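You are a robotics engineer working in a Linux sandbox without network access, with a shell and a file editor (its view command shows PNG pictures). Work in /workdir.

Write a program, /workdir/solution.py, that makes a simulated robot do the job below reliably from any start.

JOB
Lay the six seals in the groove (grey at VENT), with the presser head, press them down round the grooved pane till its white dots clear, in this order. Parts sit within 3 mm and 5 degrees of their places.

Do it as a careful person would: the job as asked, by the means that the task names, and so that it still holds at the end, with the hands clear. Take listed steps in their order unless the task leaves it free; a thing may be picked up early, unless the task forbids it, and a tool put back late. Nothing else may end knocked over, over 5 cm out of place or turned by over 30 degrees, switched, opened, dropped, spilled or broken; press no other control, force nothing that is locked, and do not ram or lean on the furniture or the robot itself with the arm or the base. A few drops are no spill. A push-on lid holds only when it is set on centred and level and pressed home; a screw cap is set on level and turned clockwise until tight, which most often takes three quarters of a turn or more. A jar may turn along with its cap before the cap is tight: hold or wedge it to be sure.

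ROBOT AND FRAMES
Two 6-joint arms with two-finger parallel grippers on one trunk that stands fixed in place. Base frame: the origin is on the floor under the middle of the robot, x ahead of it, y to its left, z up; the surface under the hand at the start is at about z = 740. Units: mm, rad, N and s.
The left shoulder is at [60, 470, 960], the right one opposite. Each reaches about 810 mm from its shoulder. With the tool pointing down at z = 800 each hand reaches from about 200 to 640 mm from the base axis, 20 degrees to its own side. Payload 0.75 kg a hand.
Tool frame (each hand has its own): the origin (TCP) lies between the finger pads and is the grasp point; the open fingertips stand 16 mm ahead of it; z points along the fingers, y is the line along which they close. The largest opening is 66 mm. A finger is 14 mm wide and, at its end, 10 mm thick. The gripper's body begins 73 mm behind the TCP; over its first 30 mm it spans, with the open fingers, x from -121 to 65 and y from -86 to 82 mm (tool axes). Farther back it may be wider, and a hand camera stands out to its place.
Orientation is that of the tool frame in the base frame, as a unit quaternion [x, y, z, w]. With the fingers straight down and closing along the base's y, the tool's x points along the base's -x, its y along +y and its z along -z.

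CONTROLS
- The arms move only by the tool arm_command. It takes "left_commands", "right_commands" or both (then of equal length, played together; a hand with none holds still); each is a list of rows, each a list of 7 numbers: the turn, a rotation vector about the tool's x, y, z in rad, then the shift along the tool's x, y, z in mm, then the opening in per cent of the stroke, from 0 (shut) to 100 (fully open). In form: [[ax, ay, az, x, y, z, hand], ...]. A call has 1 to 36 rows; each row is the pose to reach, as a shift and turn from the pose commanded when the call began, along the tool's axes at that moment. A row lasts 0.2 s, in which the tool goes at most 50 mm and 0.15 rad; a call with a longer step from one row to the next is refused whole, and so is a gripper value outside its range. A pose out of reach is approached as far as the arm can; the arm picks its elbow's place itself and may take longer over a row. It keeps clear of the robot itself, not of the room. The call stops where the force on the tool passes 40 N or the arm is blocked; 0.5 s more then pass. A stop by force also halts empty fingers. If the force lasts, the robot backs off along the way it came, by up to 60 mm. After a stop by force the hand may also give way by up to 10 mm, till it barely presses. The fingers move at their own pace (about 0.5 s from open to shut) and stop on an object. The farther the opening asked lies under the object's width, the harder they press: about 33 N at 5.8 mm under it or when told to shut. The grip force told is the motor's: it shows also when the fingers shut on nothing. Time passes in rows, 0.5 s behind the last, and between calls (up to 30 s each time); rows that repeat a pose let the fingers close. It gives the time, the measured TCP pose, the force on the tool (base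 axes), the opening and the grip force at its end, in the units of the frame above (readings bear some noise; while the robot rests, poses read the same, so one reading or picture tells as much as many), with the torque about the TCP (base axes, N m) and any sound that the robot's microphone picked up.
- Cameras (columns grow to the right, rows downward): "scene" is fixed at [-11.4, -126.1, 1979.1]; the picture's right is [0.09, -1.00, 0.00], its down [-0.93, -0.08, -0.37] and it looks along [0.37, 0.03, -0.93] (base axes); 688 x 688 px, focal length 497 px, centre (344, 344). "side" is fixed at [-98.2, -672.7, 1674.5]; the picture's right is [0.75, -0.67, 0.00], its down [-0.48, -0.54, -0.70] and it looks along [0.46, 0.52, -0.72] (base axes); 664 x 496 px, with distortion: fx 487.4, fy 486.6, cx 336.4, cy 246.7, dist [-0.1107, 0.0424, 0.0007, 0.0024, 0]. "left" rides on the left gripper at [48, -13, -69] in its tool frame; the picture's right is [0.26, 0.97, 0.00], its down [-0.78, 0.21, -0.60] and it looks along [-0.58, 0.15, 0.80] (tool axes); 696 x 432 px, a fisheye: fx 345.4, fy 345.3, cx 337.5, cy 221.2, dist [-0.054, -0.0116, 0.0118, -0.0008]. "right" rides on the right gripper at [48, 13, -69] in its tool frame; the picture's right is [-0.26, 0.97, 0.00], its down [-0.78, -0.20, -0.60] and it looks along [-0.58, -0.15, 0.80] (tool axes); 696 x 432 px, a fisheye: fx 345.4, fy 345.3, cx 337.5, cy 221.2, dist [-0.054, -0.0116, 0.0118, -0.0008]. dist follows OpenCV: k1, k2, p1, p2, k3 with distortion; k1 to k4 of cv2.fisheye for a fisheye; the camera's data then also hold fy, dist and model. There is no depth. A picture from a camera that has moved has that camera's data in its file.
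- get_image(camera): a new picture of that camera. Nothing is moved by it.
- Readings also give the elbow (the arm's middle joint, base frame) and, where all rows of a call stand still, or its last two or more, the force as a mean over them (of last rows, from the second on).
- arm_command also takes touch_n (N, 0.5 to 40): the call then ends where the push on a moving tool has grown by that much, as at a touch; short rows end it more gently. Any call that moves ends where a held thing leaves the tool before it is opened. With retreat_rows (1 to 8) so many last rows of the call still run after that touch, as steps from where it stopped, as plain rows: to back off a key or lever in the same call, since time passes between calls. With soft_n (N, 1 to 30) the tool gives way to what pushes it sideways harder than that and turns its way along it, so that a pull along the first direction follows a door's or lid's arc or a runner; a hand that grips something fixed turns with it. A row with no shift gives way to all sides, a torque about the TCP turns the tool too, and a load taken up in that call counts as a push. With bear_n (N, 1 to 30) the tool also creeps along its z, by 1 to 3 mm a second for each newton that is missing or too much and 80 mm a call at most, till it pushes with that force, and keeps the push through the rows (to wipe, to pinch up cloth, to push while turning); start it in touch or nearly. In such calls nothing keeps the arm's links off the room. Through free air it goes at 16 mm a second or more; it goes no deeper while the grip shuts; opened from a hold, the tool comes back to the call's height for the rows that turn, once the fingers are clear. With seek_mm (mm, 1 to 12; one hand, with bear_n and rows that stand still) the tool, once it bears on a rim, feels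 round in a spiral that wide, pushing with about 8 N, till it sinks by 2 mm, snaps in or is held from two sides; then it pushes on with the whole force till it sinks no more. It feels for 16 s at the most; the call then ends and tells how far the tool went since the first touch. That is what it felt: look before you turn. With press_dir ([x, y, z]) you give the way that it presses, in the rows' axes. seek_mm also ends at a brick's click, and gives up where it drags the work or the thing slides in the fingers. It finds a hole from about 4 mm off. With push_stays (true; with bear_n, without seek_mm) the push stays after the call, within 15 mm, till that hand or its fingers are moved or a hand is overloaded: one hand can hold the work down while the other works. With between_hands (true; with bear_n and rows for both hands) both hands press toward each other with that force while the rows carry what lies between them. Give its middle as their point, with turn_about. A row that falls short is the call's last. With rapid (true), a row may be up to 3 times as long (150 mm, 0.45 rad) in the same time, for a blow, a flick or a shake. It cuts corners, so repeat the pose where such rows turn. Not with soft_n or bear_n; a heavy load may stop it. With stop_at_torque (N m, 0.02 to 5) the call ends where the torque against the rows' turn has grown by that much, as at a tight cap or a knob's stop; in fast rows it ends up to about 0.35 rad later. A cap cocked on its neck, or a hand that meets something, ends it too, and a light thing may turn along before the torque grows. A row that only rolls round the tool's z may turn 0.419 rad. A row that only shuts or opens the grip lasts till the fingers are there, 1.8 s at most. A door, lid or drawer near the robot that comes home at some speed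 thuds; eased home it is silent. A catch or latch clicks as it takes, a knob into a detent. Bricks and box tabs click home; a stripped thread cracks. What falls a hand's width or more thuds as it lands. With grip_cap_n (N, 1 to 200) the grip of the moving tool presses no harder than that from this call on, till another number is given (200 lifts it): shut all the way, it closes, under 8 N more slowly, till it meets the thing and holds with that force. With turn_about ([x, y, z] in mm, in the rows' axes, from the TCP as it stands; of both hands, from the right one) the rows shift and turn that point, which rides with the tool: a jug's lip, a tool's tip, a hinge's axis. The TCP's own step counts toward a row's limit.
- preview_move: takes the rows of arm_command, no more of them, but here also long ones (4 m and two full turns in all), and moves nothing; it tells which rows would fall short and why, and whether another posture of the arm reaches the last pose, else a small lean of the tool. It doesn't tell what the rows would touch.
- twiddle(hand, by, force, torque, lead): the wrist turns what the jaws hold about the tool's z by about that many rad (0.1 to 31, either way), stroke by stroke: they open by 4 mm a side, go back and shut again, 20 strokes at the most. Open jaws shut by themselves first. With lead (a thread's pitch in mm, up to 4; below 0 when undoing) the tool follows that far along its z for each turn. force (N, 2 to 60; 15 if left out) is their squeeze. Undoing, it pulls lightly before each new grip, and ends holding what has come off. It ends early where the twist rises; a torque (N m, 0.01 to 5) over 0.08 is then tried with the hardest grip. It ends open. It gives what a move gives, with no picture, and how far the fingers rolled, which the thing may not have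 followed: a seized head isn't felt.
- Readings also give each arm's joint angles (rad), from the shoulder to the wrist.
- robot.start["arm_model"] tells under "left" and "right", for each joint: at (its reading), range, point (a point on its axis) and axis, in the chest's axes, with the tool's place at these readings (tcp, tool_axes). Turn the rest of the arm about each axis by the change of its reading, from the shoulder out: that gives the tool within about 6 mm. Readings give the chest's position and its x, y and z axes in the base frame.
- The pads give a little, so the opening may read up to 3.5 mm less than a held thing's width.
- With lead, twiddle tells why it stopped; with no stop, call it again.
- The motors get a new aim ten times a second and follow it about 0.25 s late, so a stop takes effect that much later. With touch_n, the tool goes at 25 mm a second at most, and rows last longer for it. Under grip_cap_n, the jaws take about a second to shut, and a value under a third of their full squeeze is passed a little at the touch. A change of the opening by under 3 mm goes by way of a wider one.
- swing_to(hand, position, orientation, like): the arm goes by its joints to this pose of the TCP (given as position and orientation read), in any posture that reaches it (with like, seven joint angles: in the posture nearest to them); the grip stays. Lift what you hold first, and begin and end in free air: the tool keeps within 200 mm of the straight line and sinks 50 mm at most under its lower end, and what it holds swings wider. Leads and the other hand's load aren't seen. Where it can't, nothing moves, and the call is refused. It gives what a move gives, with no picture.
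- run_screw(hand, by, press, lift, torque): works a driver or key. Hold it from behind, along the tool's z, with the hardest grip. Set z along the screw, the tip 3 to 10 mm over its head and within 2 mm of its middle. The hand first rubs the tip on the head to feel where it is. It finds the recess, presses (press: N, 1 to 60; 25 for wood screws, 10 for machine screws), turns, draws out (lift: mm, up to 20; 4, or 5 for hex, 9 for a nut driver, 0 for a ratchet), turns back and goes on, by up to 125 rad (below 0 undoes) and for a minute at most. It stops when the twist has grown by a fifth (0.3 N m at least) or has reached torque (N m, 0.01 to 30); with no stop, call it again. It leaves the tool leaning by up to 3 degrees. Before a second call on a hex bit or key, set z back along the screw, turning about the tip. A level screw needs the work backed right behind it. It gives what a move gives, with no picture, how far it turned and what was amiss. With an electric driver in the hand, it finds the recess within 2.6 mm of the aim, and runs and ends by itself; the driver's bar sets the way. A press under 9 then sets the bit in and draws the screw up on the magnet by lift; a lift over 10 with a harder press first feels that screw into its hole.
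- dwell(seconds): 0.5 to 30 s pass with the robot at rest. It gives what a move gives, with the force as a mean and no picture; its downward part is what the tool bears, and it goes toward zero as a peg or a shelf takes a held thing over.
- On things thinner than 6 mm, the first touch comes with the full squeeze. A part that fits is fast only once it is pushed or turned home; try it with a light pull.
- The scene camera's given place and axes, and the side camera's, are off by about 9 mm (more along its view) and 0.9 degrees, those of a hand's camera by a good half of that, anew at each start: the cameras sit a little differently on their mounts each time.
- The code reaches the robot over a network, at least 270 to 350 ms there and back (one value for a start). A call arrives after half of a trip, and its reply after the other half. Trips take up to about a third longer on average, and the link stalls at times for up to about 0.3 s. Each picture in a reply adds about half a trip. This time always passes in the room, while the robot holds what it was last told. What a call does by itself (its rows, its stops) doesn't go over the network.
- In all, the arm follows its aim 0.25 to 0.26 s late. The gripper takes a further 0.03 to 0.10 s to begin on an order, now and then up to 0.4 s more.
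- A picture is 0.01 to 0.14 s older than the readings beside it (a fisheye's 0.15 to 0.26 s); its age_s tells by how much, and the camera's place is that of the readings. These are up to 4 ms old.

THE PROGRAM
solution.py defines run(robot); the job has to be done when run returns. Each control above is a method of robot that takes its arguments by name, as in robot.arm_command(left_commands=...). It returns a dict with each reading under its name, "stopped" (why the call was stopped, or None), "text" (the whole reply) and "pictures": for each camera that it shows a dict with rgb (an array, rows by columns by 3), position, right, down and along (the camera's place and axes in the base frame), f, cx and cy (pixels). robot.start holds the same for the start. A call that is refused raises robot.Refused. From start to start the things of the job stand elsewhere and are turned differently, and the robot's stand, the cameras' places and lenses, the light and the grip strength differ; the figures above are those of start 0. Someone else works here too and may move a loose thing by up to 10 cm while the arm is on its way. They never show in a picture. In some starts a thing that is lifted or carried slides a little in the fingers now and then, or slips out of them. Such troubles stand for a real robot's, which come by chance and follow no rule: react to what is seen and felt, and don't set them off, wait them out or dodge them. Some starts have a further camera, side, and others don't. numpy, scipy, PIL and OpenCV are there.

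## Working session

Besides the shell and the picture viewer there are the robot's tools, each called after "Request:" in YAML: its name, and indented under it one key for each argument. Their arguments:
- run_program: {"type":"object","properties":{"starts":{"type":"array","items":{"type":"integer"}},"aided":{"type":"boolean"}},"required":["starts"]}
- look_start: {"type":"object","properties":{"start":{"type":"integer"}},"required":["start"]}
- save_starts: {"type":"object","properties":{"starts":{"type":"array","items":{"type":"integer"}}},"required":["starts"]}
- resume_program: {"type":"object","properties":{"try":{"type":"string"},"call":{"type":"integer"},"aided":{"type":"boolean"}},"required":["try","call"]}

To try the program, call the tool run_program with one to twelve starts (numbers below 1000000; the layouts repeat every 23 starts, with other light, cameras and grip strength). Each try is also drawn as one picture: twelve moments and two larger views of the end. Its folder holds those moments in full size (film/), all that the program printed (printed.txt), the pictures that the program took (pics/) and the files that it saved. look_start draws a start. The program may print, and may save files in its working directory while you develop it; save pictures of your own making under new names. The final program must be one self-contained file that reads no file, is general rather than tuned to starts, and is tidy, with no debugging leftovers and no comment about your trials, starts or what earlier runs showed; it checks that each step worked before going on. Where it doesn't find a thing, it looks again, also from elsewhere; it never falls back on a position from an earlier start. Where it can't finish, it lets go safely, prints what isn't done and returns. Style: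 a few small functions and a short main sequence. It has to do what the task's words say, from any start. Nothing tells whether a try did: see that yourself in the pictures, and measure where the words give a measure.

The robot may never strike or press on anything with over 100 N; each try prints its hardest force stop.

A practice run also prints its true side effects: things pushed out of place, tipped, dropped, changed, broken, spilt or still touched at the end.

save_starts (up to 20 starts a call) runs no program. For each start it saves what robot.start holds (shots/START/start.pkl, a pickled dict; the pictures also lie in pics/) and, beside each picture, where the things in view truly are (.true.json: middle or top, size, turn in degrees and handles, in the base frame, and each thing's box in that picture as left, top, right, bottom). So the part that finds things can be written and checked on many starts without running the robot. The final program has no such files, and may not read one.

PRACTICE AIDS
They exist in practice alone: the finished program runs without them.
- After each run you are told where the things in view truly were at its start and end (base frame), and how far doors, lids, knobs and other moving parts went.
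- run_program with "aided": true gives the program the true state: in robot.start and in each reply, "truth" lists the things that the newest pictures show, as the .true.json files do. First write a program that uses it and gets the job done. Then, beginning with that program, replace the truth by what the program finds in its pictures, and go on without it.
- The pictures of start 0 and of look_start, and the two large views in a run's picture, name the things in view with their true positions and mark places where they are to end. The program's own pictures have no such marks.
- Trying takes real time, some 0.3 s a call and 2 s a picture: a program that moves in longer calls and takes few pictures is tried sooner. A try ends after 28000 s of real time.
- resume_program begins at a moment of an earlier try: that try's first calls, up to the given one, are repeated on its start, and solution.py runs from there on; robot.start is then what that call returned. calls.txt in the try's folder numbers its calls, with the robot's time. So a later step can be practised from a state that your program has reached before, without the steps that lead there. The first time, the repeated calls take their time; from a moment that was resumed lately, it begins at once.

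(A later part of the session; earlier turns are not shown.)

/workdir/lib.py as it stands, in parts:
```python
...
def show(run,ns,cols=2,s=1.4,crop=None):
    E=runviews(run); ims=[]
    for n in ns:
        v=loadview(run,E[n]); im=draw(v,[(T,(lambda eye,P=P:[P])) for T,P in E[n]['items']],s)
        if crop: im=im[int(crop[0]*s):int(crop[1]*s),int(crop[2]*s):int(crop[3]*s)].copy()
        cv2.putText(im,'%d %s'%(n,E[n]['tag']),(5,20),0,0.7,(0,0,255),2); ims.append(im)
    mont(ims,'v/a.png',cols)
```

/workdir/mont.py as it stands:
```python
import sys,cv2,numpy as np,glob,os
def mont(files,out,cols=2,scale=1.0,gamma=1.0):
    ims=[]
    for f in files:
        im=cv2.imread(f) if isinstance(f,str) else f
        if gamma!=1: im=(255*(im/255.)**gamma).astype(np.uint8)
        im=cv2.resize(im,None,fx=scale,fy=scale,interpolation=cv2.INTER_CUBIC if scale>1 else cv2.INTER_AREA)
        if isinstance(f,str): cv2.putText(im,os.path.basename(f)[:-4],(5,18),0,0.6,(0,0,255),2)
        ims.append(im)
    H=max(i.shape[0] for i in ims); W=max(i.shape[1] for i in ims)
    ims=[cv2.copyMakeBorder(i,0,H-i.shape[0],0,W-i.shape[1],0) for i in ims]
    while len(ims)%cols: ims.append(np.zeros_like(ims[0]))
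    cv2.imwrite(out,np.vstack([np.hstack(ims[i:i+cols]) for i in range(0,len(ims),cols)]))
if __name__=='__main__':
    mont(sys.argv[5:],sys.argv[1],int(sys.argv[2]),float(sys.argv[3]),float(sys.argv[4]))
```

```bash
cd /workdir; export OMP_NUM_THREADS=1 OPENBLAS_NUM_THREADS=1; awk '/^#(10[5-9]|1[1-4][0-9]) /' runs/018_start27/out.txt | cut -c1-260; tail -22 runs/018_start25/out.txt | cut -c1-240;  python - <<'E'
from lib import *
show('runs/018_start27',[33,34,35,36,38,39,40,41],2,1.1)
E
```

```text
#105 t236 [v31] SEATED 2 0.47 [-0.1 -0.  -0.2 -0.1  0.   0.2 -0.   0.1  0.2  0.1  0.1  0.2  0.1  0.1  0.3  0.4] TRUE [355.0, 408.0, 774.0] yaw 45.0 tilt 0 z [766.0, 781.0]
#105 t236  === SLOT 3
#107 t244     drive l [474.  97. 855.] bow 0 err [0.4 1.9 0.9] [ 0.6 -0.2 -0.1] way [  261   244  -533   217  -381 -2473] dq [  0  -2   1 -10   6   2] lag [  2   1  -1  12 -13  -4] F [-9  9  2] w 66.00
#108 t244  spot [('corner', array([525.,  46., 740.]))]
#108 t244 [v32] measure corner 1.00 109 [ 2.81 -0.4  -0.85 -0.   -0.    0.04] [527.77  44.79 739.14] TRUE [526.0, 41.0, 748.0] yaw -46.0 tilt 0 z [740.0, 755.0]
#108 t244  PLAN corner left 1.18 [23.  4. 22.] lean 12.00 36 [343. 171. 766.]
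#109 t248     drive l [519.  67. 794.] bow 0 err [ 1.3 -0.3 -0.1] [ 0.3 -0.1 -0.1] way [ -16  302 -366    7   60   19] dq [  0   8 -15  -5   9   0] lag [ -3  -9  14  13 -13   5] F [-15  15   1] w 66.00
#110 t248 [v33] measure corner 0.98 85 [ 0.38  0.16  0.2  -0.    0.   -0.  ] [528.12  44.98 739.35] TRUE [526.0, 41.0, 748.0] yaw -46.0 tilt 0 z [740.0, 755.0]
#111 t250     drive l [519.  68. 788.] bow 0.00 err [ 0.4  0.6 -0.3] [-0.2  0.   0.3] way [ -2   3  15   7 -18  -5] dq [-2 -2  4  3 -5  2] lag [ -1  -4  17   7 -12  -5] F [ 3 -4  3] w 35.70
#112 t252     drive l [518.  69. 761.] bow 0.00 err [-0.7  1.2 -0.5] [0.3 0.1 0. ] way [  2  44   1  -4 -43   1] dq [ 0 -1  4 -2  3  1] lag [  3  -4  16   6 -17   2] F [-6  4  4] w 35.70
#113 t254     drive l [520.  66. 763.] bow 0.00 err [ 1.4 -1.6  1.2] [-0.3 -0.2  0.1] way [ 0  1 -4  2 -3 -1] dq [  0   3 -10   2   1   1] lag [  1  -8  18   8 -17  -5] F [-2  2  2] w 35.70
#114 t255     drive l [519.  67. 765.] bow 0.00 err [ 0.4 -0.9  3. ] [-0.1 -0.2 -0.5] way [ 0 -3 10 -2 -1 -1] dq [  0  -5   1   2   0 -10] lag [  1 -53  25   3 -16   5] F [ 16 -16  -5] w 35.70
#115 t256  gripped 11.70 [ 0.69 -0.32  3.63]
#116 t258     drive l [518.  68. 835.] bow 0.00 err [-0.8  0.3  0.7] [-0.3 -0.1  0.2] way [  0 -97 -45   4 142  -9] dq [  0 -10  17   1 -12   4] lag [  1 -46  -3   7   2  -2] F [ 0 -2 -6] w 11.70
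#118 t266     drive l [380. 177. 833.] bow 0 err [-0.1  0.  -1.3] [ 0.1 -0.   0.5] way [  -19  -366   691   108    97 -3182] dq [ 0  2  1  1 -3  9] lag [ -2 -35  11   8   2  -8] F [ 10 -10  -4] w 11.60
#119 t266 [v34] held 1.00 45 [-0.64  0.29  1.16 -0.14 -0.16 -3.34]
#119 t266 [v35] pane 0.87 26 [ 0.64 -1.3  -0.21 -0.   -0.   -0.  ]
#119 t266  TROUBLE the hand's camera can't make out the groove
#120 t268     drive l [380. 178. 833.] bow 0.00 err [-0.4  1.1 -0.6] [0.1 0.1 0. ] way [ 0 -2 -1  0  3  0] dq [-1  0  2  0  1  0] lag [  2 -34  -2   6  -1  -1] F [ 0  1 -7] w 11.60
#122 t276     drive l [519.  68. 832.] bow 0 err [-0.1  0.8 -2. ] [ 0.4 -0.1 -0.2] way [  20  375 -710 -109  -87 3171] dq [ 1  3  1 -6  0 -2] lag [ 3 -2 -1  9 -7  4] F [-14  14   0] w 11.20
#123 t276 [v36] held 0.97 39 [ 2.25 -0.21 -0.6  -0.66  1.3  -5.92]
#124 t278     drive l [522.  66. 775.] bow 0.00 err [0.9 0.  1.2] [-0.1  0.1  0. ] way [  -4   69   71   10 -168 -100] dq [-2  1 -7  4  6 -3] lag [  0  -1  17   7 -13  -1] F [ 3 -3  4] w 11.20
#125 t281     drive l [522.  66. 766.] bow 0.00 err [0.8 0.1 2.3] [-0.1  0.1  0.1] way [  2  16   8  -4 -24   5] dq [-2 -1 -6  4  7 -3] lag [  6   1  20   0 -17   7] F [ 2 -2  9] w 11.20
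#127 t284     drive l [520.  65. 817.] bow 0.00 err [-0.2 -1.3  2.3] [-0.3 -0.  -0.2] way [  0 -77 -22   3  98  -5] dq [ 0 -3 -2  4  1 -5] lag [  1 -50   6   5  -4   2] F [-1  1 -6] w 24.40
#129 t294     drive l [ 71. 756. 982.] bow 60 err [ 3.4 -3.8 -7.7] [-0.8 -1.3 -0. ] way [-2275 -1138  1148    35   225  -120] dq [ -4   4  23  24 -13 -11] lag [  3 -26  -9 -14  10   8] F [ 0  9 -1] w 24.40
#130 t294  survey [('corner', [525.0, 49.0, 740.0]), ('straight', [396.0, -51.0, 740.0]), ('vent', [279.0, 609.0, 740.0]), ('presser', [495.0, -84.0, 740.0])] {}
#130 t294  === SLOT 3
#132 t307     drive l [477.  97. 858.] bow 0 err [ 3.7 -0.8  4.3] [ 0.6 -1.1  0.3] way [2294  873 -806  -72 -284  226] dq [  4   2 -18 -25  10  17] lag [  1  -3   2  10 -10  -6] F [-8 10  1] w 65.90
#133 t307  spot [('corner', array([528.,  49., 740.]))]
#133 t307 [v37] measure corner 1.00 101 [ 0.2  -3.55  0.27 -0.   -0.    0.04] [528.17  44.62 740.28] TRUE [526.0, 42.0, 748.0] yaw -45.0 tilt 0 z [740.0, 755.0]
#133 t307  PLAN corner left 1.17 [23.  4. 22.] lean 12.00 36 [343. 171. 766.]
#134 t311     drive l [519.  66. 797.] bow 0 err [ 0.3 -0.8  2. ] [-0.  -0.  -0.3] way [ -17  305 -364   21   65   10] dq [ 0  0 -7  2  6 -5] lag [-2 -3  5  9 -6  3] F [-16  15   1] w 65.90
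#135 t311 [v38] measure corner 1.00 88 [-0.04  0.54 -0.12 -0.    0.    0.01] [528.18  45.11 740.17] TRUE [526.0, 42.0, 748.0] yaw -45.0 tilt 0 z [740.0, 755.0]
#136 t313     drive l [519.  68. 789.] bow 0.00 err [ 0.4  0.3 -0. ] [ 0.   0.  -0.2] way [ -1   9  10  -1 -16  10] dq [-1  1 -3  1  2 -5] lag [  0  -4  16   4 -12   5] F [-7  6  2] w 35.70
#137 t315     drive l [519.  67. 764.] bow 0.00 err [ 0.9 -0.4  1.5] [ 0.2 -0.4  0.1] way [  1  41   8  -3 -50   8] dq [ 2 -1 -3 -8  1  6] lag [  2  -3  17  13 -12  -3] F [ 3 -1  4] w 35.70
#138 t316     drive l [519.  67. 764.] bow 0.00 err [ 0.5 -0.5  1.1] [-0.3  0.1  0.1] way [-2  1  3  8 -1 -6] dq [-2  0 -3  7  1 -3] lag [  0 -29  18   7 -12  -4] F [ 0 -2 -1] w 35.70
#139 t318  gripped 12.00 [ 0.96 -0.45  2.95]
#140 t320     drive l [519.  66. 836.] bow 0.00 err [-0.3 -1.1  2.4] [-0.3 -0.2 -0.5] way [  0 -95 -45   3 140  -8] dq [ 1 -6  3  4 -3 -9] lag [  1 -49   2   7  -1   3] F [ 0  0 -7] w 0.00
#141 t321  STOP stopped in row 1 (left hand): the held thing left the tool; the commanded pose is now the measured one
#141 t321  TROUBLE stopped in row 1 (left hand): the held thing left the tool; the commanded pose is now the measured one
#143 t325     drive l [516.  64. 894.] bow 0.00 err [-1.7 -2.   9.3] [-1.1 -0.3  0. ] way [  0 -37 -97   2 134  -5] dq [  1 -23  15  11  -8   1] lag [  0 -29 -10  -2   5  -1] F [-1  0 -6] w 12.80
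#145 t334     drive l [ 68. 757. 974.] bow 60 err [  1.   -3.3 -16.2] [-2.2 -1.7  0.4] way [-2276 -1073  1283    18    14  -226] dq [-17  29  28  31 -19 -20] lag [ 16 -51 -12 -22  16  20] F [ 1 10  0] w 12.80
#146 t334  survey [('corner', [546.0, 108.0, 740.0]), ('straight', [396.0, -51.0, 740.0]), ('vent', [279.0, 609.0, 740.0]), ('presser', [495.0, -84.0, 740.0])] {}
#146 t334  === SLOT 3
#148 t347     drive l [493. 102. 880.] bow 0 err [ 1.3 -8.9 26. ] [-1.5 -2.7  0.2] way [2284  879 -868 -133 -233  504] dq [ 16 -39 -11 -18   1  25] lag [ 1 16 -8 -3  4 -2] F [-11  12  -2] w 66.10
#149 t347  spot [('corner', array([552., 108., 740.]))]
#149 t347 [v39] measure corner 0.94 103 [-1.97 -0.22 -1.37 -0.01  0.   -0.02] [549.94 108.07 738.55] TRUE [550.0, 111.0, 748.0] yaw -13.0 tilt 180 z [740.0, 756.0]
#149 t347  PLAN corner left 0.45 [-3.  0. 22.] lean 12.00 36 [343. 171. 766.]
#463 t1098 [v108] held 0.95 35 [ 0.76  0.06 -0.31 -0.02  0.51 -2.31]
#464 t1101     drive l [539.  51. 770.] bow 0.00 err [ 1.4  0.9 -0.7] [-0.1  0.   0.3] way [   1   80   43   34 -122  -96] dq [-3  3 -4  1  0  2] lag [ 3  2 19  8 -9 -8] F [ 7 -4  3] w 10.60
#465 t1103     drive l [538.  51. 764.] bow 0.00 err [0.4 0.7 2.7] [-0.   0.2  0.2] way [  3  15   2   3 -15  -9] dq [-2 -5  0  1  6  4] lag [  5   9  17   8 -15 -11] F [-15  11   7] w 10.60
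#467 t1107     drive l [536.  51. 812.] bow 0.00 err [-0.6 -0.4  1.2] [-0. -0.  0.] way [  0 -81 -10 -18  84  38] dq [ 1 -4  5 -1 -2  2] lag [  0 -43   1   4  -1  -2] F [ 3 -1 -7] w 23.50
#469 t1116     drive l [ 78. 756. 977.] bow 0 err [  0.8  -3.5 -12.5] [-2.  -1.3 -0.1] way [-2130 -1235  1280  -380   190  1080] dq [-14  22  21  26 -10 -23] lag [ 12 -38  -5 -22   8  23] F [ 1 12  1] w 23.50
#470 t1116  survey [('corner', [519.0, 29.0, 740.0]), ('straight', [429.0, -36.0, 740.0]), ('vent', [438.0, 633.0, 740.0]), ('presser', [597.0, -87.0, 740.0])] {}
#470 t1116  === SLOT 3
#472 t1128     drive l [530. 125. 855.] bow 0 err [-0.3 -4.7 13.3] [ 0.3 -1.4 -0.2] way [ 2038   938  -871   388  -308 -1151] dq [ 13 -22  -6 -23   4  20] lag [ 0 10 -5 11 -7 -9] F [-13   7   2] w 66.00
#473 t1128  spot [('corner', array([523.,  21., 740.]))]
#473 t1128 [v109] measure corner 0.99 107 [-1.3  -0.08  0.08 -0.01  0.    0.05] [521.06  19.84 740.07] TRUE [513.0, 25.0, 748.0] yaw -112.0 tilt 0 z [740.0, 755.0]
#473 t1128  PLAN corner left 2.36 [37. 10. 22.] lean 24.00 36 [385. 133. 766.]
#474 t1132     drive l [539.  54. 798.] bow 0 err [1.4 1.7 3.6] [ 0.2 -0.2 -0. ] way [  93  307 -384  -14   60  116] dq [-2 -5 -4 -7  9  3] lag [ 6  9 -4  8 -6  0] F [-18  13   2] w 66.00
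#475 t1132 [v110] measure corner 0.97 77 [ 0.23 -0.31  0.24  0.    0.   -0.01] [521.36  19.68 740.32] TRUE [513.0, 25.0, 748.0] yaw -112.0 tilt 0 z [740.0, 755.0]
#476 t1134     drive l [542.  50. 791.] bow 0.00 err [ 3.2 -2.3  2.8] [-0.3 -0.4 -0.1] way [  2  24 -16   8  -2 -15] dq [  0  11 -30  -1  10   1] lag [  5  -5  24  11 -20  -7] F [-22  15   2] w 36.20
#477 t1135     drive l [539.  51. 790.] bow 0.00 err [ 0.2 -1.3  1.9] [-0.2 -0.1 -0.1] way [  0 -11  30   1 -10  -1] dq [ 1  0 -6  2  3 -1] lag [  2 -54  35   8 -20  -5] F [ 23 -16  -4] w 36.20
#478 t1136     drive l [538.  52. 788.] bow 0.00 err [-0.7  0.  -0.2] [0.  0.  0.2] way [-1  0  6 -2 -3  1] dq [ 1 -4  7 -1 -4  3] lag [  1 -24  25   5 -14  -2] F [13 -9 -1] w 36.20
#479 t1138     drive l [537.  53. 761.] bow 0.00 err [-1.1  0.8 -1.2] [0.2 0.1 0.2] way [ -1  48  -8  10 -37 -22] dq [ 1 -4 10 -2 -4  3] lag [ -1   3   7  11 -12 -10] F [-12   8   4] w 36.20
#480 t1140  gripped 11.30 [-0.72  0.75 -1.24]
#481 t1142  STOP stopped in row 7 (left hand): the held thing left the tool; the commanded pose is now the measured one
#481 t1142  TROUBLE stopped in row 7 (left hand): the held thing left the tool; the commanded pose is now the measured one
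#483 t1146     drive l [534.  50. 890.] bow 0.00 err [-2.4 -1.2  7.9] [-0.7  0.1  0.1] way [  0 -42 -86 -19 120  48] dq [  1 -20  15  11  -2   1] lag [  1 -31  -5  -6  -6  -2] F [-3  1 -6] w 13.20
#485 t1156     drive l [ 77. 755. 976.] bow 0 err [  0.   -4.1 -13.8] [-2.1 -1.3 -0. ] way [-2132 -1121  1317  -363    84   974] dq [-16  23  25  25 -12 -23] lag [ 15 -42  -4 -20   5  22] F [ 1 12  1] w 13.20
```

View /workdir/v/a.png

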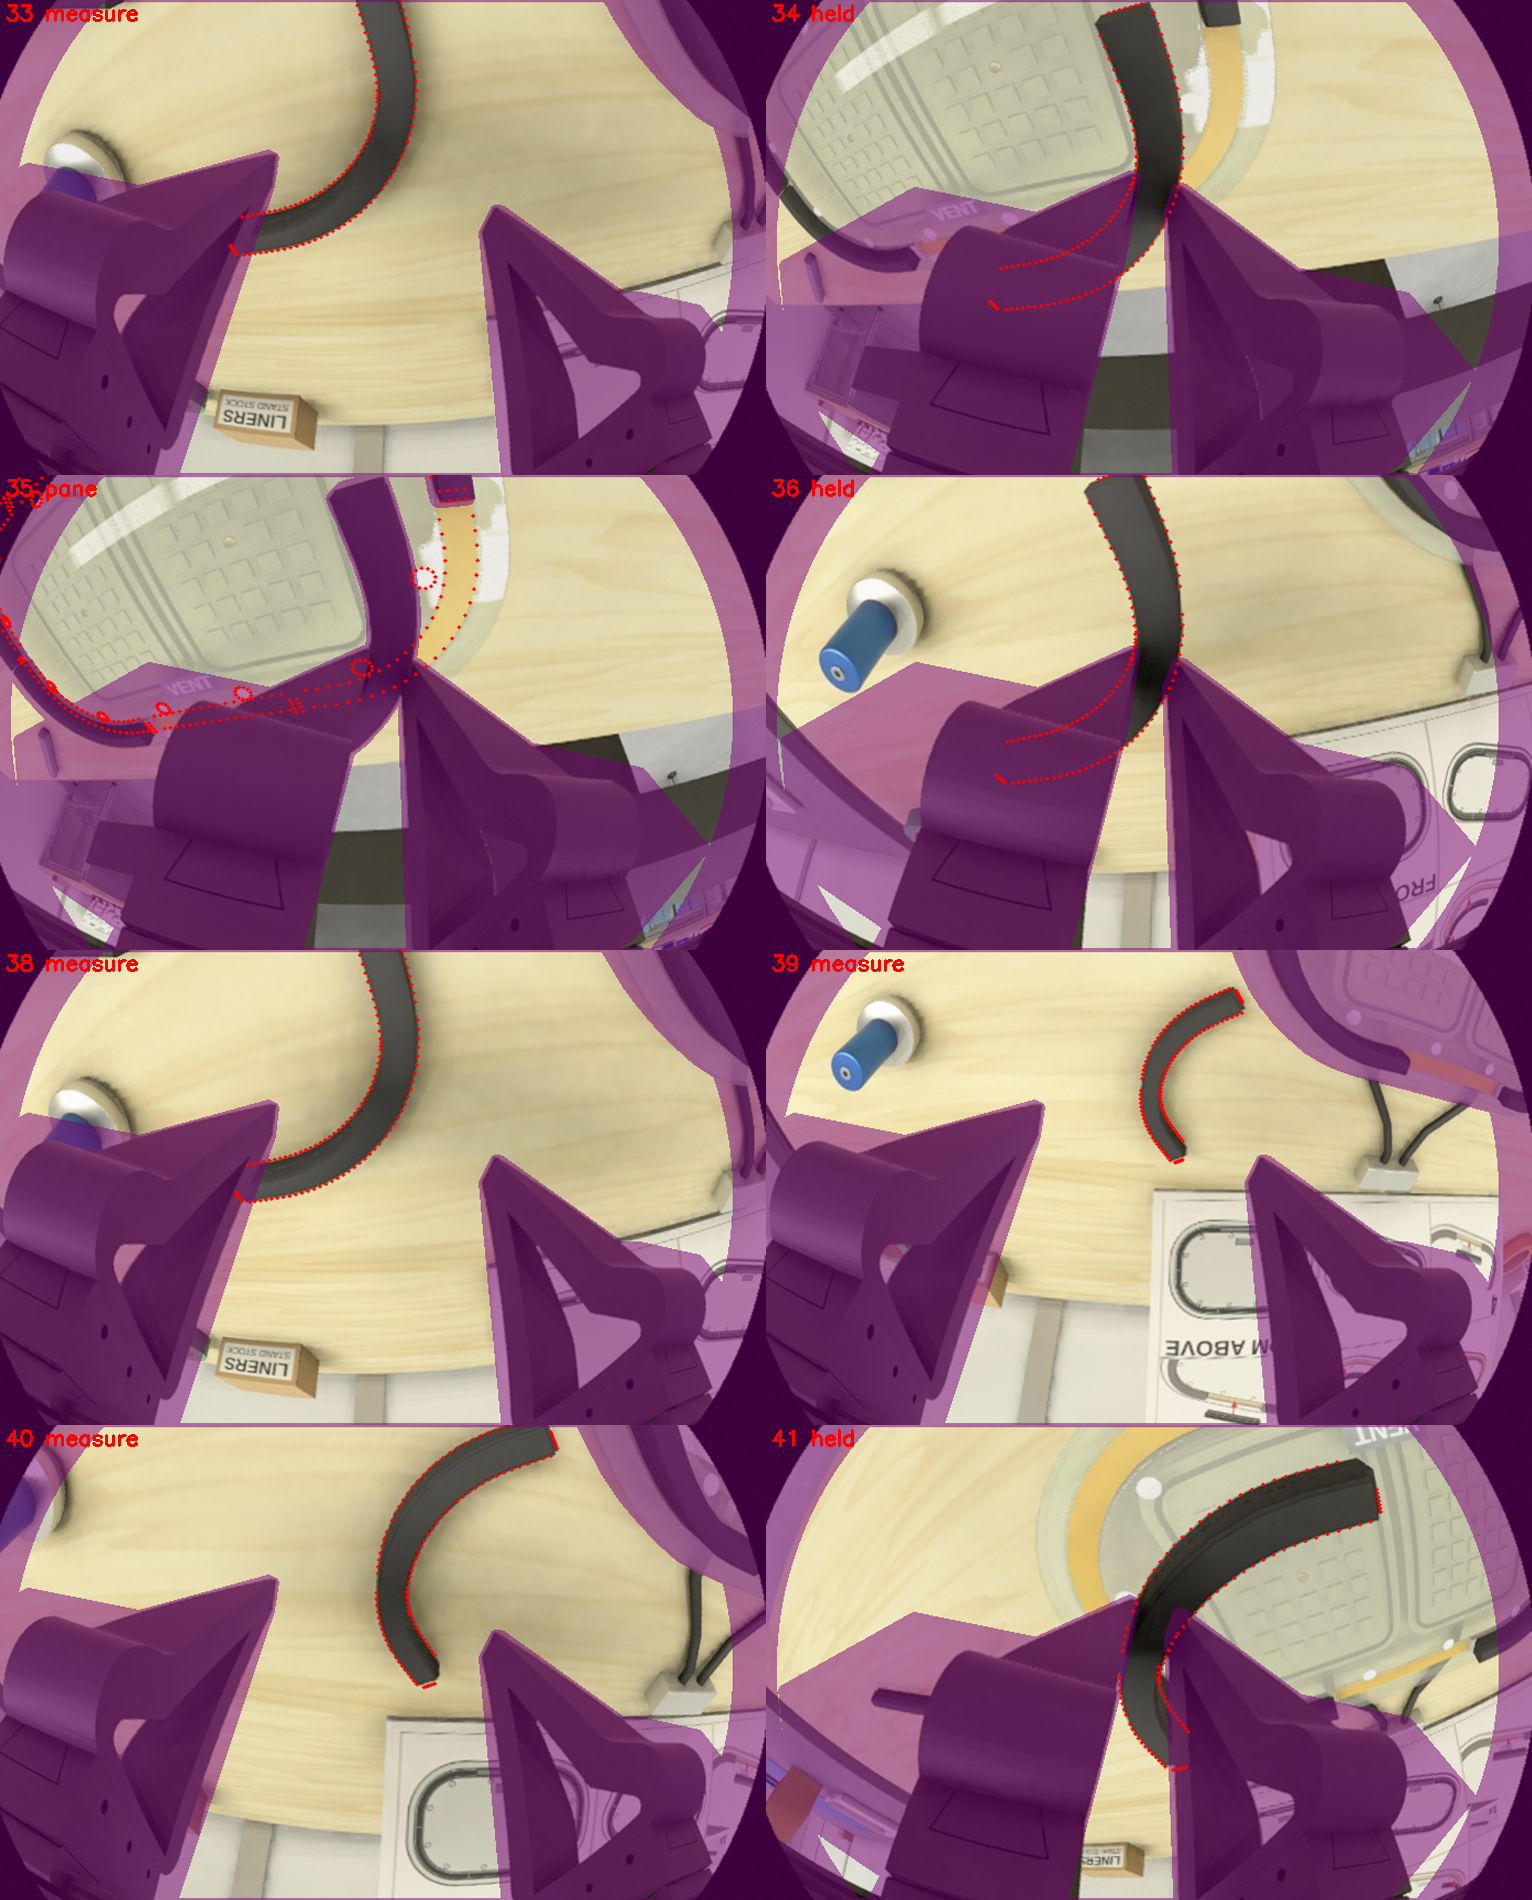

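```bash
cd /workdir && ls && wc -l src/*.py && cat src/a_head.py src/b_view.py src/c_shapes.py
```

```text
__pycache__
cal1.pkl
cal1.py
cal2.pkl
cal2.py
cal3.pkl
cal3.py
cal4.py
camlib.py
exp
fing1.py
fing2.py
fing3.py
kin.py
lib.py
mk.sh
mont.py
p1.py
p2.py
p3.py
p4.py
p5.py
pics
runs
seal1.py
shots
solution.py
src
src_bak1
start0
t_dots.py
t_lag.py
t_plan.py
t_search.py
t_seat.py
track.py
v
   90 src/a_head.py
   98 src/b_view.py
  144 src/c_shapes.py
  178 src/d_arm.py
  157 src/e_search.py
  196 src/f_bench.py
  112 src/g_plan.py
  252 src/h_skills.py
  148 src/i_check.py
 1375 total
"""Lays six seals in the groove of a pane and presses them down with the presser head.

The fixed camera finds the things. Each hand's camera then measures them by fitting
their outlines, and the same fits calibrate the arms. Units: mm and rad. Poses are 4 x 4.
"""
import itertools
from collections import Counter
from contextlib import suppress
from dataclasses import dataclass

import cv2
import numpy as np
from scipy.ndimage import gaussian_filter1d, median_filter
from scipy.optimize import least_squares
from scipy.spatial.transform import Rotation

DEG = np.pi / 180
TABLE = 740.0
PANE_TOP = TABLE + 30
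GROOVE_HALF = np.array([90.0, 145.0])   # of the groove's middle line
GROOVE_WIDTH, GROOVE_DEPTH, BEND = 12.5, 4.0, 70.0
PANE_RIM = 19.0                         # from that line to the pane's edge
SEAL_HEIGHT = 15.5
HALF_LENGTH = {"corner": 74.0, "straight": 54.0, "vent": 54.0}
DISC_RADIUS, DISC_TOP, KNOB_RADIUS, KNOB_TOP = 28.0, 12.0, 15.7, 58.0
FINGERTIP = 16.0                        # ahead of the TCP
STROKE = 66.0
CARRY = 68.0                            # things are carried this high above the table
PRESS_FORCE = 12.0                      # N
SIGNS = list(itertools.product((1, -1), repeat=2))
DOTS = np.array([[[sx * 71.5, sy * 94.8, 0], [sx * 31.9, sy * 128.9, 0]] for sx, sy in SIGNS]
                + [[[x, 30, 0], [x, -30, 0]] for x in (75.5, -75.5)])    # two by each seal, in the pane's frame


class Trouble(Exception):
    """A step did not work."""


@dataclass(eq=False)
class Thing:
    kind: str
    pose: np.ndarray


# ---------------------------------------------------------------- poses

def pose(shift=(0, 0, 0), turn=(0, 0, 0)):
    T = np.eye(4)
    T[:3, :3] = cv2.Rodrigues(np.array(turn, float))[0]
    T[:3, 3] = shift
    return T


def flat(x, y, z, yaw):
    return pose((x, y, z), (0, 0, yaw))


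def inv(T):
    return np.linalg.inv(T)


def apply(T, points):
    return np.asarray(points, float) @ T[:3, :3].T + T[:3, 3]


def turn_of(T):
    return Rotation.from_matrix(T[:3, :3]).as_rotvec()


def yaw_of(T):
    return np.arctan2(T[1, 0], T[0, 0])


def raised(T, height):
    return pose((0, 0, height)) @ T


def unit(v):
    return v / (np.linalg.norm(v, axis=-1, keepdims=True) + 1e-12)


def difference(T, other):
    """The shift and the turn, in base axes, from other to T."""
    return np.r_[T[:3, 3] - other[:3, 3], turn_of(T[:3, :3] @ other[:3, :3].T)]


def angle_about(axis, a, b):
    return np.arctan2(axis @ np.cross(a, b), a @ b - (a @ axis) * (b @ axis))


# ---------------------------------------------------------------- pictures

class View:
    """A picture with its lens and the camera's pose."""

    def __init__(self, picture):
        self.rgb = cv2.GaussianBlur(picture["rgb"].astype(np.float32), (0, 0), 0.7)
        u, _, v = np.linalg.svd(np.array([picture[k] for k in ("right", "down", "along")]).T)
        self.camera = pose(picture["position"])
        self.camera[:3, :3] = u @ v
        self.focal = np.array([picture["f"], picture.get("fy", picture["f"])])
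        self.centre = np.array([picture["cx"], picture["cy"]])
        self.model, self.dist = picture.get("model"), picture.get("dist")
        self.hidden = np.ones(self.rgb.shape[:2], np.uint8)
        self.hidden[2:-2, 2:-2] = 0
        if self.model == "fisheye":
            rows, cols = np.indices(self.hidden.shape)
            self.hidden[np.hypot(cols - self.centre[0], rows - self.centre[1]) > 0.95 * self.focal[0]] = 1

    def project(self, points, frame=np.eye(4)):
        q = apply(inv(self.camera) @ frame, points)
        if self.model == "fisheye":
            r = np.hypot(q[..., 0], q[..., 1]) + 1e-9
            t = np.minimum(np.arctan2(r, q[..., 2]), 1.4)
            xy = q[..., :2] * (t * np.polyval([*self.dist[::-1], 1], t * t) / r)[..., None]
        else:
            xy = q[..., :2] / np.maximum(q[..., 2:], 1.0)
            if self.model == "radial":
                r2 = np.minimum((xy ** 2).sum(-1, keepdims=True), 2.0)
                xy = xy * (1 + self.dist[0] * r2 + self.dist[1] * r2 ** 2)
        return xy * self.focal + self.centre

    def sample(self, pixels):
        """Colours at a 2D array of pixel positions, and which of them are in plain sight."""
        at = pixels.astype(np.float32)
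        hidden = cv2.remap(self.hidden, at, None, cv2.INTER_NEAREST, borderValue=1)
        return cv2.remap(self.rgb, at, None, cv2.INTER_LINEAR), hidden == 0

    def hide(self, pieces, frame, margin=3):
        """Marks what convex pieces of a body cover."""
        for piece in self.project(pieces, frame):
            hull = cv2.convexHull(np.round(piece).astype(np.int32))
            cv2.fillConvexPoly(self.hidden, hull, 1)
            cv2.polylines(self.hidden, [hull], True, 1, 2 * margin)


def find_edges(view, frame, outline, reach):
    """Looks across each outline point for the step in colour that belongs to it."""
    points, tangents, outward, colour = outline
    at = view.project(points, frame)
    along = view.project(points + 0.1 * tangents, frame) - at
    out = view.project(points + 0.1 * outward, frame) - at
    normals = unit(along[:, ::-1] * [1, -1])
    scale = (normals * out).sum(1) / 0.1
    normals *= np.sign(scale)[:, None]
    span = np.maximum(reach * np.abs(scale), 2.0)
    steps = np.arange(-span.max() - 3, span.max() + 3, 0.5)
    rgb, seen = view.sample(at[:, None] + steps[None, :, None] * normals[:, None])
    drop = -2 * gaussian_filter1d((rgb * colour[:, None]).sum(2), 1.5, axis=1, order=1)
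    seen = cv2.erode(seen.astype(np.uint8), np.ones((1, 7), np.uint8)) > 0
    score = drop * seen * np.maximum(1 - 0.5 * (steps / span[:, None]) ** 2, 0) * (abs(steps) < span[:, None])
    score[:, 1:-1] *= (drop[:, 1:-1] >= drop[:, :-2]) & (drop[:, 1:-1] >= drop[:, 2:])
    rows, best = np.arange(len(at)), np.clip(score.argmax(1), 1, len(steps) - 2)
    a, b, c = (drop[rows, best + k] for k in (-1, 0, 1))
    offset = steps[best] + 0.25 * np.clip((a - c) / np.minimum(a - 2 * b + c, -1e-6), -1, 1)
    in_sight = seen[:, len(steps) // 2]
    return at + offset[:, None] * normals, normals, score[rows, best] > 2.5, in_sight


def fit(view, start, outline_of, doubt, reaches, pivot=np.eye(4)):
    """Fits a body's pose to the edges in a picture.

    doubt tells how far each of the six coordinates (about pivot) may differ from start.
    A seventh one allows for blur, which shifts all edges outward or inward alike.
    Gives the pose, the share of the outline in sight that matches, and its number of points.
    """
    doubt, x = np.r_[doubt, 0.5], np.zeros(7)

    def placed(x):
        return start @ pivot @ pose(x[:3], x[3:6]) @ inv(pivot)

    for reach in reaches:
        outline = outline_of(inv(placed(x * doubt)) @ view.camera[:, 3])
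        edges, normals, found, in_sight = find_edges(view, placed(x * doubt), outline, reach)

        def misses(x):
            gap = view.project(outline[0][found], placed(x * doubt)) - edges[found]
            return (gap * normals[found]).sum(1) + x[6] * doubt[6]

        for _ in range(6):
            r = misses(x)
            slope = np.array([misses(x + 1e-3 * e) - r for e in np.eye(7)]).T / 1e-3
            weight = 1 / (1 + (r / max(0.6, 0.5 * reach)) ** 2)
            x = x - np.linalg.solve(slope.T * weight @ slope + np.eye(7), slope.T @ (weight * r) + x)
    matched = int((np.abs(misses(x)) < 1.0).sum())
    return placed(x * doubt), matched / max(in_sight.sum(), matched, 1), matched


# ---------------------------------------------------------------- shapes
# An outline is: points, tangents, outward directions, and a colour mix that is higher inside.

ORANGE, WHITE, DARK = np.array([1.0, 0, -1]), np.array([0, 0, 1.0]), np.array([-1.0, 0, 0])
GREY, BLUE, METAL = np.array([-1.5, 0, 0.7]), np.array([-1.0, 0, 0.6]), np.array([-1.0, 0, 1.3])
UP = np.array([0, 0, 1.0])
PROFILE = np.array([[5.2, 0], [6, 4.5], [6, 13], [5.3, 14.8], [3.5, SEAL_HEIGHT]])
PROFILE = np.vstack([PROFILE, PROFILE[::-1] * [-1, 1]])
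# A finger on the tool's +y side, from its pad: three edges of its silhouette, and its hull.
FINGER_EDGES = np.array([[[3.0, 0, 16], [-3.0, 0, 16]], [[5.4, 3.0, 14], [11.1, 14.9, -14]],
                         [[-5.3, 0.1, 14], [-15.6, 3.0, -14]]])
FINGER_HULL = np.array([
    [[4.7, 0, 16], [5.1, 2.1, 16], [-4.6, 0, 16], [-4.6, 2, 16], [15.3, 5, -34], [15.3, 23.5, -34],
     [-38, 9.3, -75], [-20, 45, -75]],
    [[16, 7, -32], [16, 35, -32], [24, 7, -41], [24, 35, -41], [24, 9, -60], [24, 45, -60],
     [-30, 10, -75], [-20, 70, -60]]])


def joined(parts):
    columns = zip(*(np.broadcast_arrays(*map(np.atleast_2d, part)) for part in parts))
    return [np.vstack(column) for column in columns]


def station(kind, s):
    """The frame s along a seal from its middle: x along it, y into its bend, z up from its foot."""
    bend = np.clip(s / BEND, -np.pi / 4, np.pi / 4) if kind == "corner" else 0.0
    return flat(BEND * np.sin(bend), BEND * (1 - np.cos(bend)), 0, bend) @ pose((s - BEND * bend, 0, 0))


STATIONS = {kind: np.array([station(kind, s) for s in np.linspace(-half, half, int(half / 1.5) + 1)])
            for kind, half in HALF_LENGTH.items()}


def make_slots():
    """The seals' places in the pane's frame, in the leaflet's order. VENT is at -x."""
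    middle = GROOVE_HALF - BEND * (1 - np.sqrt(0.5))
    slots = [("corner", flat(*middle * (sx, sy), -GROOVE_DEPTH, np.arctan2(sx, -sy))) for sx, sy in SIGNS]
    return slots + [("straight", flat(GROOVE_HALF[0], 0, -GROOVE_DEPTH, np.pi / 2)),
                    ("vent", flat(-GROOVE_HALF[0], 0, -GROOVE_DEPTH, -np.pi / 2))]


SLOTS = make_slots()
GROOVE = np.concatenate([slot @ STATIONS[kind][2:-2:2] for kind, slot in SLOTS])


def circle(count):
    angles = np.arange(count) * 2 * np.pi / count
    return np.c_[np.cos(angles), np.sin(angles), np.zeros(count)]


def pane_outline(eye=None):
    """The groove's two edges, the white dots and the white dividers."""
    middle, along, inward = GROOVE[:, :3, 3], GROOVE[:, :3, 0], GROOVE[:, :3, 1]
    parts = [(middle + side * GROOVE_WIDTH / 2 * inward, along, side * inward, ORANGE) for side in (1, -1)]
    parts += [(dot + 4.5 * circle(12), np.cross(UP, circle(12)), circle(12), WHITE) for dot in DOTS.reshape(-1, 3)]
    for (kind, slot), end in itertools.product(SLOTS, (1, -1)):
        wall = slot @ station(kind, end * (HALF_LENGTH[kind] - 1))
        across = [[0, y, GROOVE_DEPTH - 0.4] for y in (-4.5, -1.5, 1.5, 4.5)]
        parts.append((apply(wall, across), wall[:3, 1], -end * wall[:3, 0], WHITE))
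    return joined(parts)


PANE_OUTLINE = pane_outline()


def sections(kind):
    """The corners of a seal's cross-section at each of its stations."""
    return np.array([apply(frame, np.c_[np.zeros(len(PROFILE)), PROFILE]) for frame in STATIONS[kind]])


def seal_pieces(kind):
    rings = sections(kind)
    return np.concatenate([rings[:-1], rings[1:]], axis=1)


def seal_outline(kind):
    """Gives the function that tells a seal's silhouette as seen from an eye: outer side, inner side, ends."""
    frames, rings, colour = STATIONS[kind], sections(kind)[1:-1], GREY if kind == "vent" else DARK

    def outline(eye):
        along, rays = frames[1:-1, :3, 0], unit(rings - eye[:3])
        across = unit(np.cross(along, rays.mean(1)))
        spread = (rays * across[:, None]).sum(2)
        parts = [(rings[np.arange(len(rings)), (side * spread).argmax(1)], along, side * across, colour)
                 for side in (1, -1)]
        for end, frame in ((-1, frames[0]), (1, frames[-1])):
            if end * apply(inv(frame), eye[:3])[0] < 0:
                top = apply(frame, [[0, y, SEAL_HEIGHT] for y in np.linspace(-3, 3, 7)])
            else:
                top = apply(frame, [[0, y, 4.5] for y in np.linspace(-4, 4, 7)])
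            parts.append((top, frame[:3, 1], end * frame[:3, 0], colour))
        return joined(parts)

    return outline


def presser_outline(eye):
    """The blue knob's silhouette and the top rim of the disc."""
    ring, ahead = circle(40), unit(eye[:3] * [1, 1, 0])
    grazing = KNOB_RADIUS / max(np.hypot(*eye[:2]), KNOB_RADIUS + 1)
    facing = ring @ ahead
    near, far, rim = ring[facing > grazing + 0.1], ring[facing < grazing - 0.1], ring[facing > -0.3]
    parts = [(KNOB_RADIUS * near + DISC_TOP * UP, np.cross(UP, near), near, BLUE),
             ((KNOB_RADIUS - 0.5) * far + (KNOB_TOP - 0.5) * UP, np.cross(UP, far), far, BLUE),
             (DISC_RADIUS * rim + (DISC_TOP - 0.3) * UP, np.cross(UP, rim), rim, METAL)]
    for side in (1, -1):
        out = pose(turn=UP * side * np.arccos(grazing))[:3, :3] @ ahead
        parts.append((KNOB_RADIUS * out + np.linspace(DISC_TOP + 2, KNOB_TOP - 3, 14)[:, None] * UP, UP, out, BLUE))
    return joined(parts)


def finger_outline(gap):
    parts = []
    for side in (1, -1):
        for (a, b), outward in zip((FINGER_EDGES + [0, gap / 2, 0]) * [1, side, 1], (-1, 1, -1)):
            points = np.linspace(a, b, 4 + int(np.linalg.norm(b - a) / 3))
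            parts.append((points, unit(b - a), [0, outward * side, max(outward, 0)], DARK))
    return lambda eye: joined(parts)


def finger_pieces(gap):
    return np.concatenate([(FINGER_HULL + [0, gap / 2, 0]) * [1, side, 1] for side in (1, -1)])


def hand_points(gap):
    """Points on the fingers, the gripper's body and the camera, to keep them clear of things."""
    finger = [[x * (5 + 0.25 * rise), side * (gap / 2 + y * (2 + 0.43 * rise)), FINGERTIP - rise]
              for rise in (0, 5, 10, 15, 20, 25, 30, 36, 42, 50, 65) for x in (-1, 0, 1) for y in (0.2, 1) for side in (1, -1)]
    body = [[x, y, z] for x in np.linspace(-121, 65, 7) for y in np.linspace(-86, 82, 7) for z in (-73, -105)]
    return np.array(finger + body + [[x, y, -55] for x in (30, 70) for y in (-30, 0, 30)])


def outline_of(kind):
    return presser_outline if kind == "presser" else seal_outline(kind)


def pieces_of(kind):
    if kind != "presser":
        return seal_pieces(kind)
    return np.array([np.vstack([radius * circle(16), radius * circle(16) + top * UP])
                     for radius, top in ((DISC_RADIUS, DISC_TOP), (KNOB_RADIUS, KNOB_TOP))])


PANE_SLAB = np.array([np.vstack([apply(frame, [0, -PANE_RIM, z]) for frame in GROOVE for z in (0, -9)])])
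```

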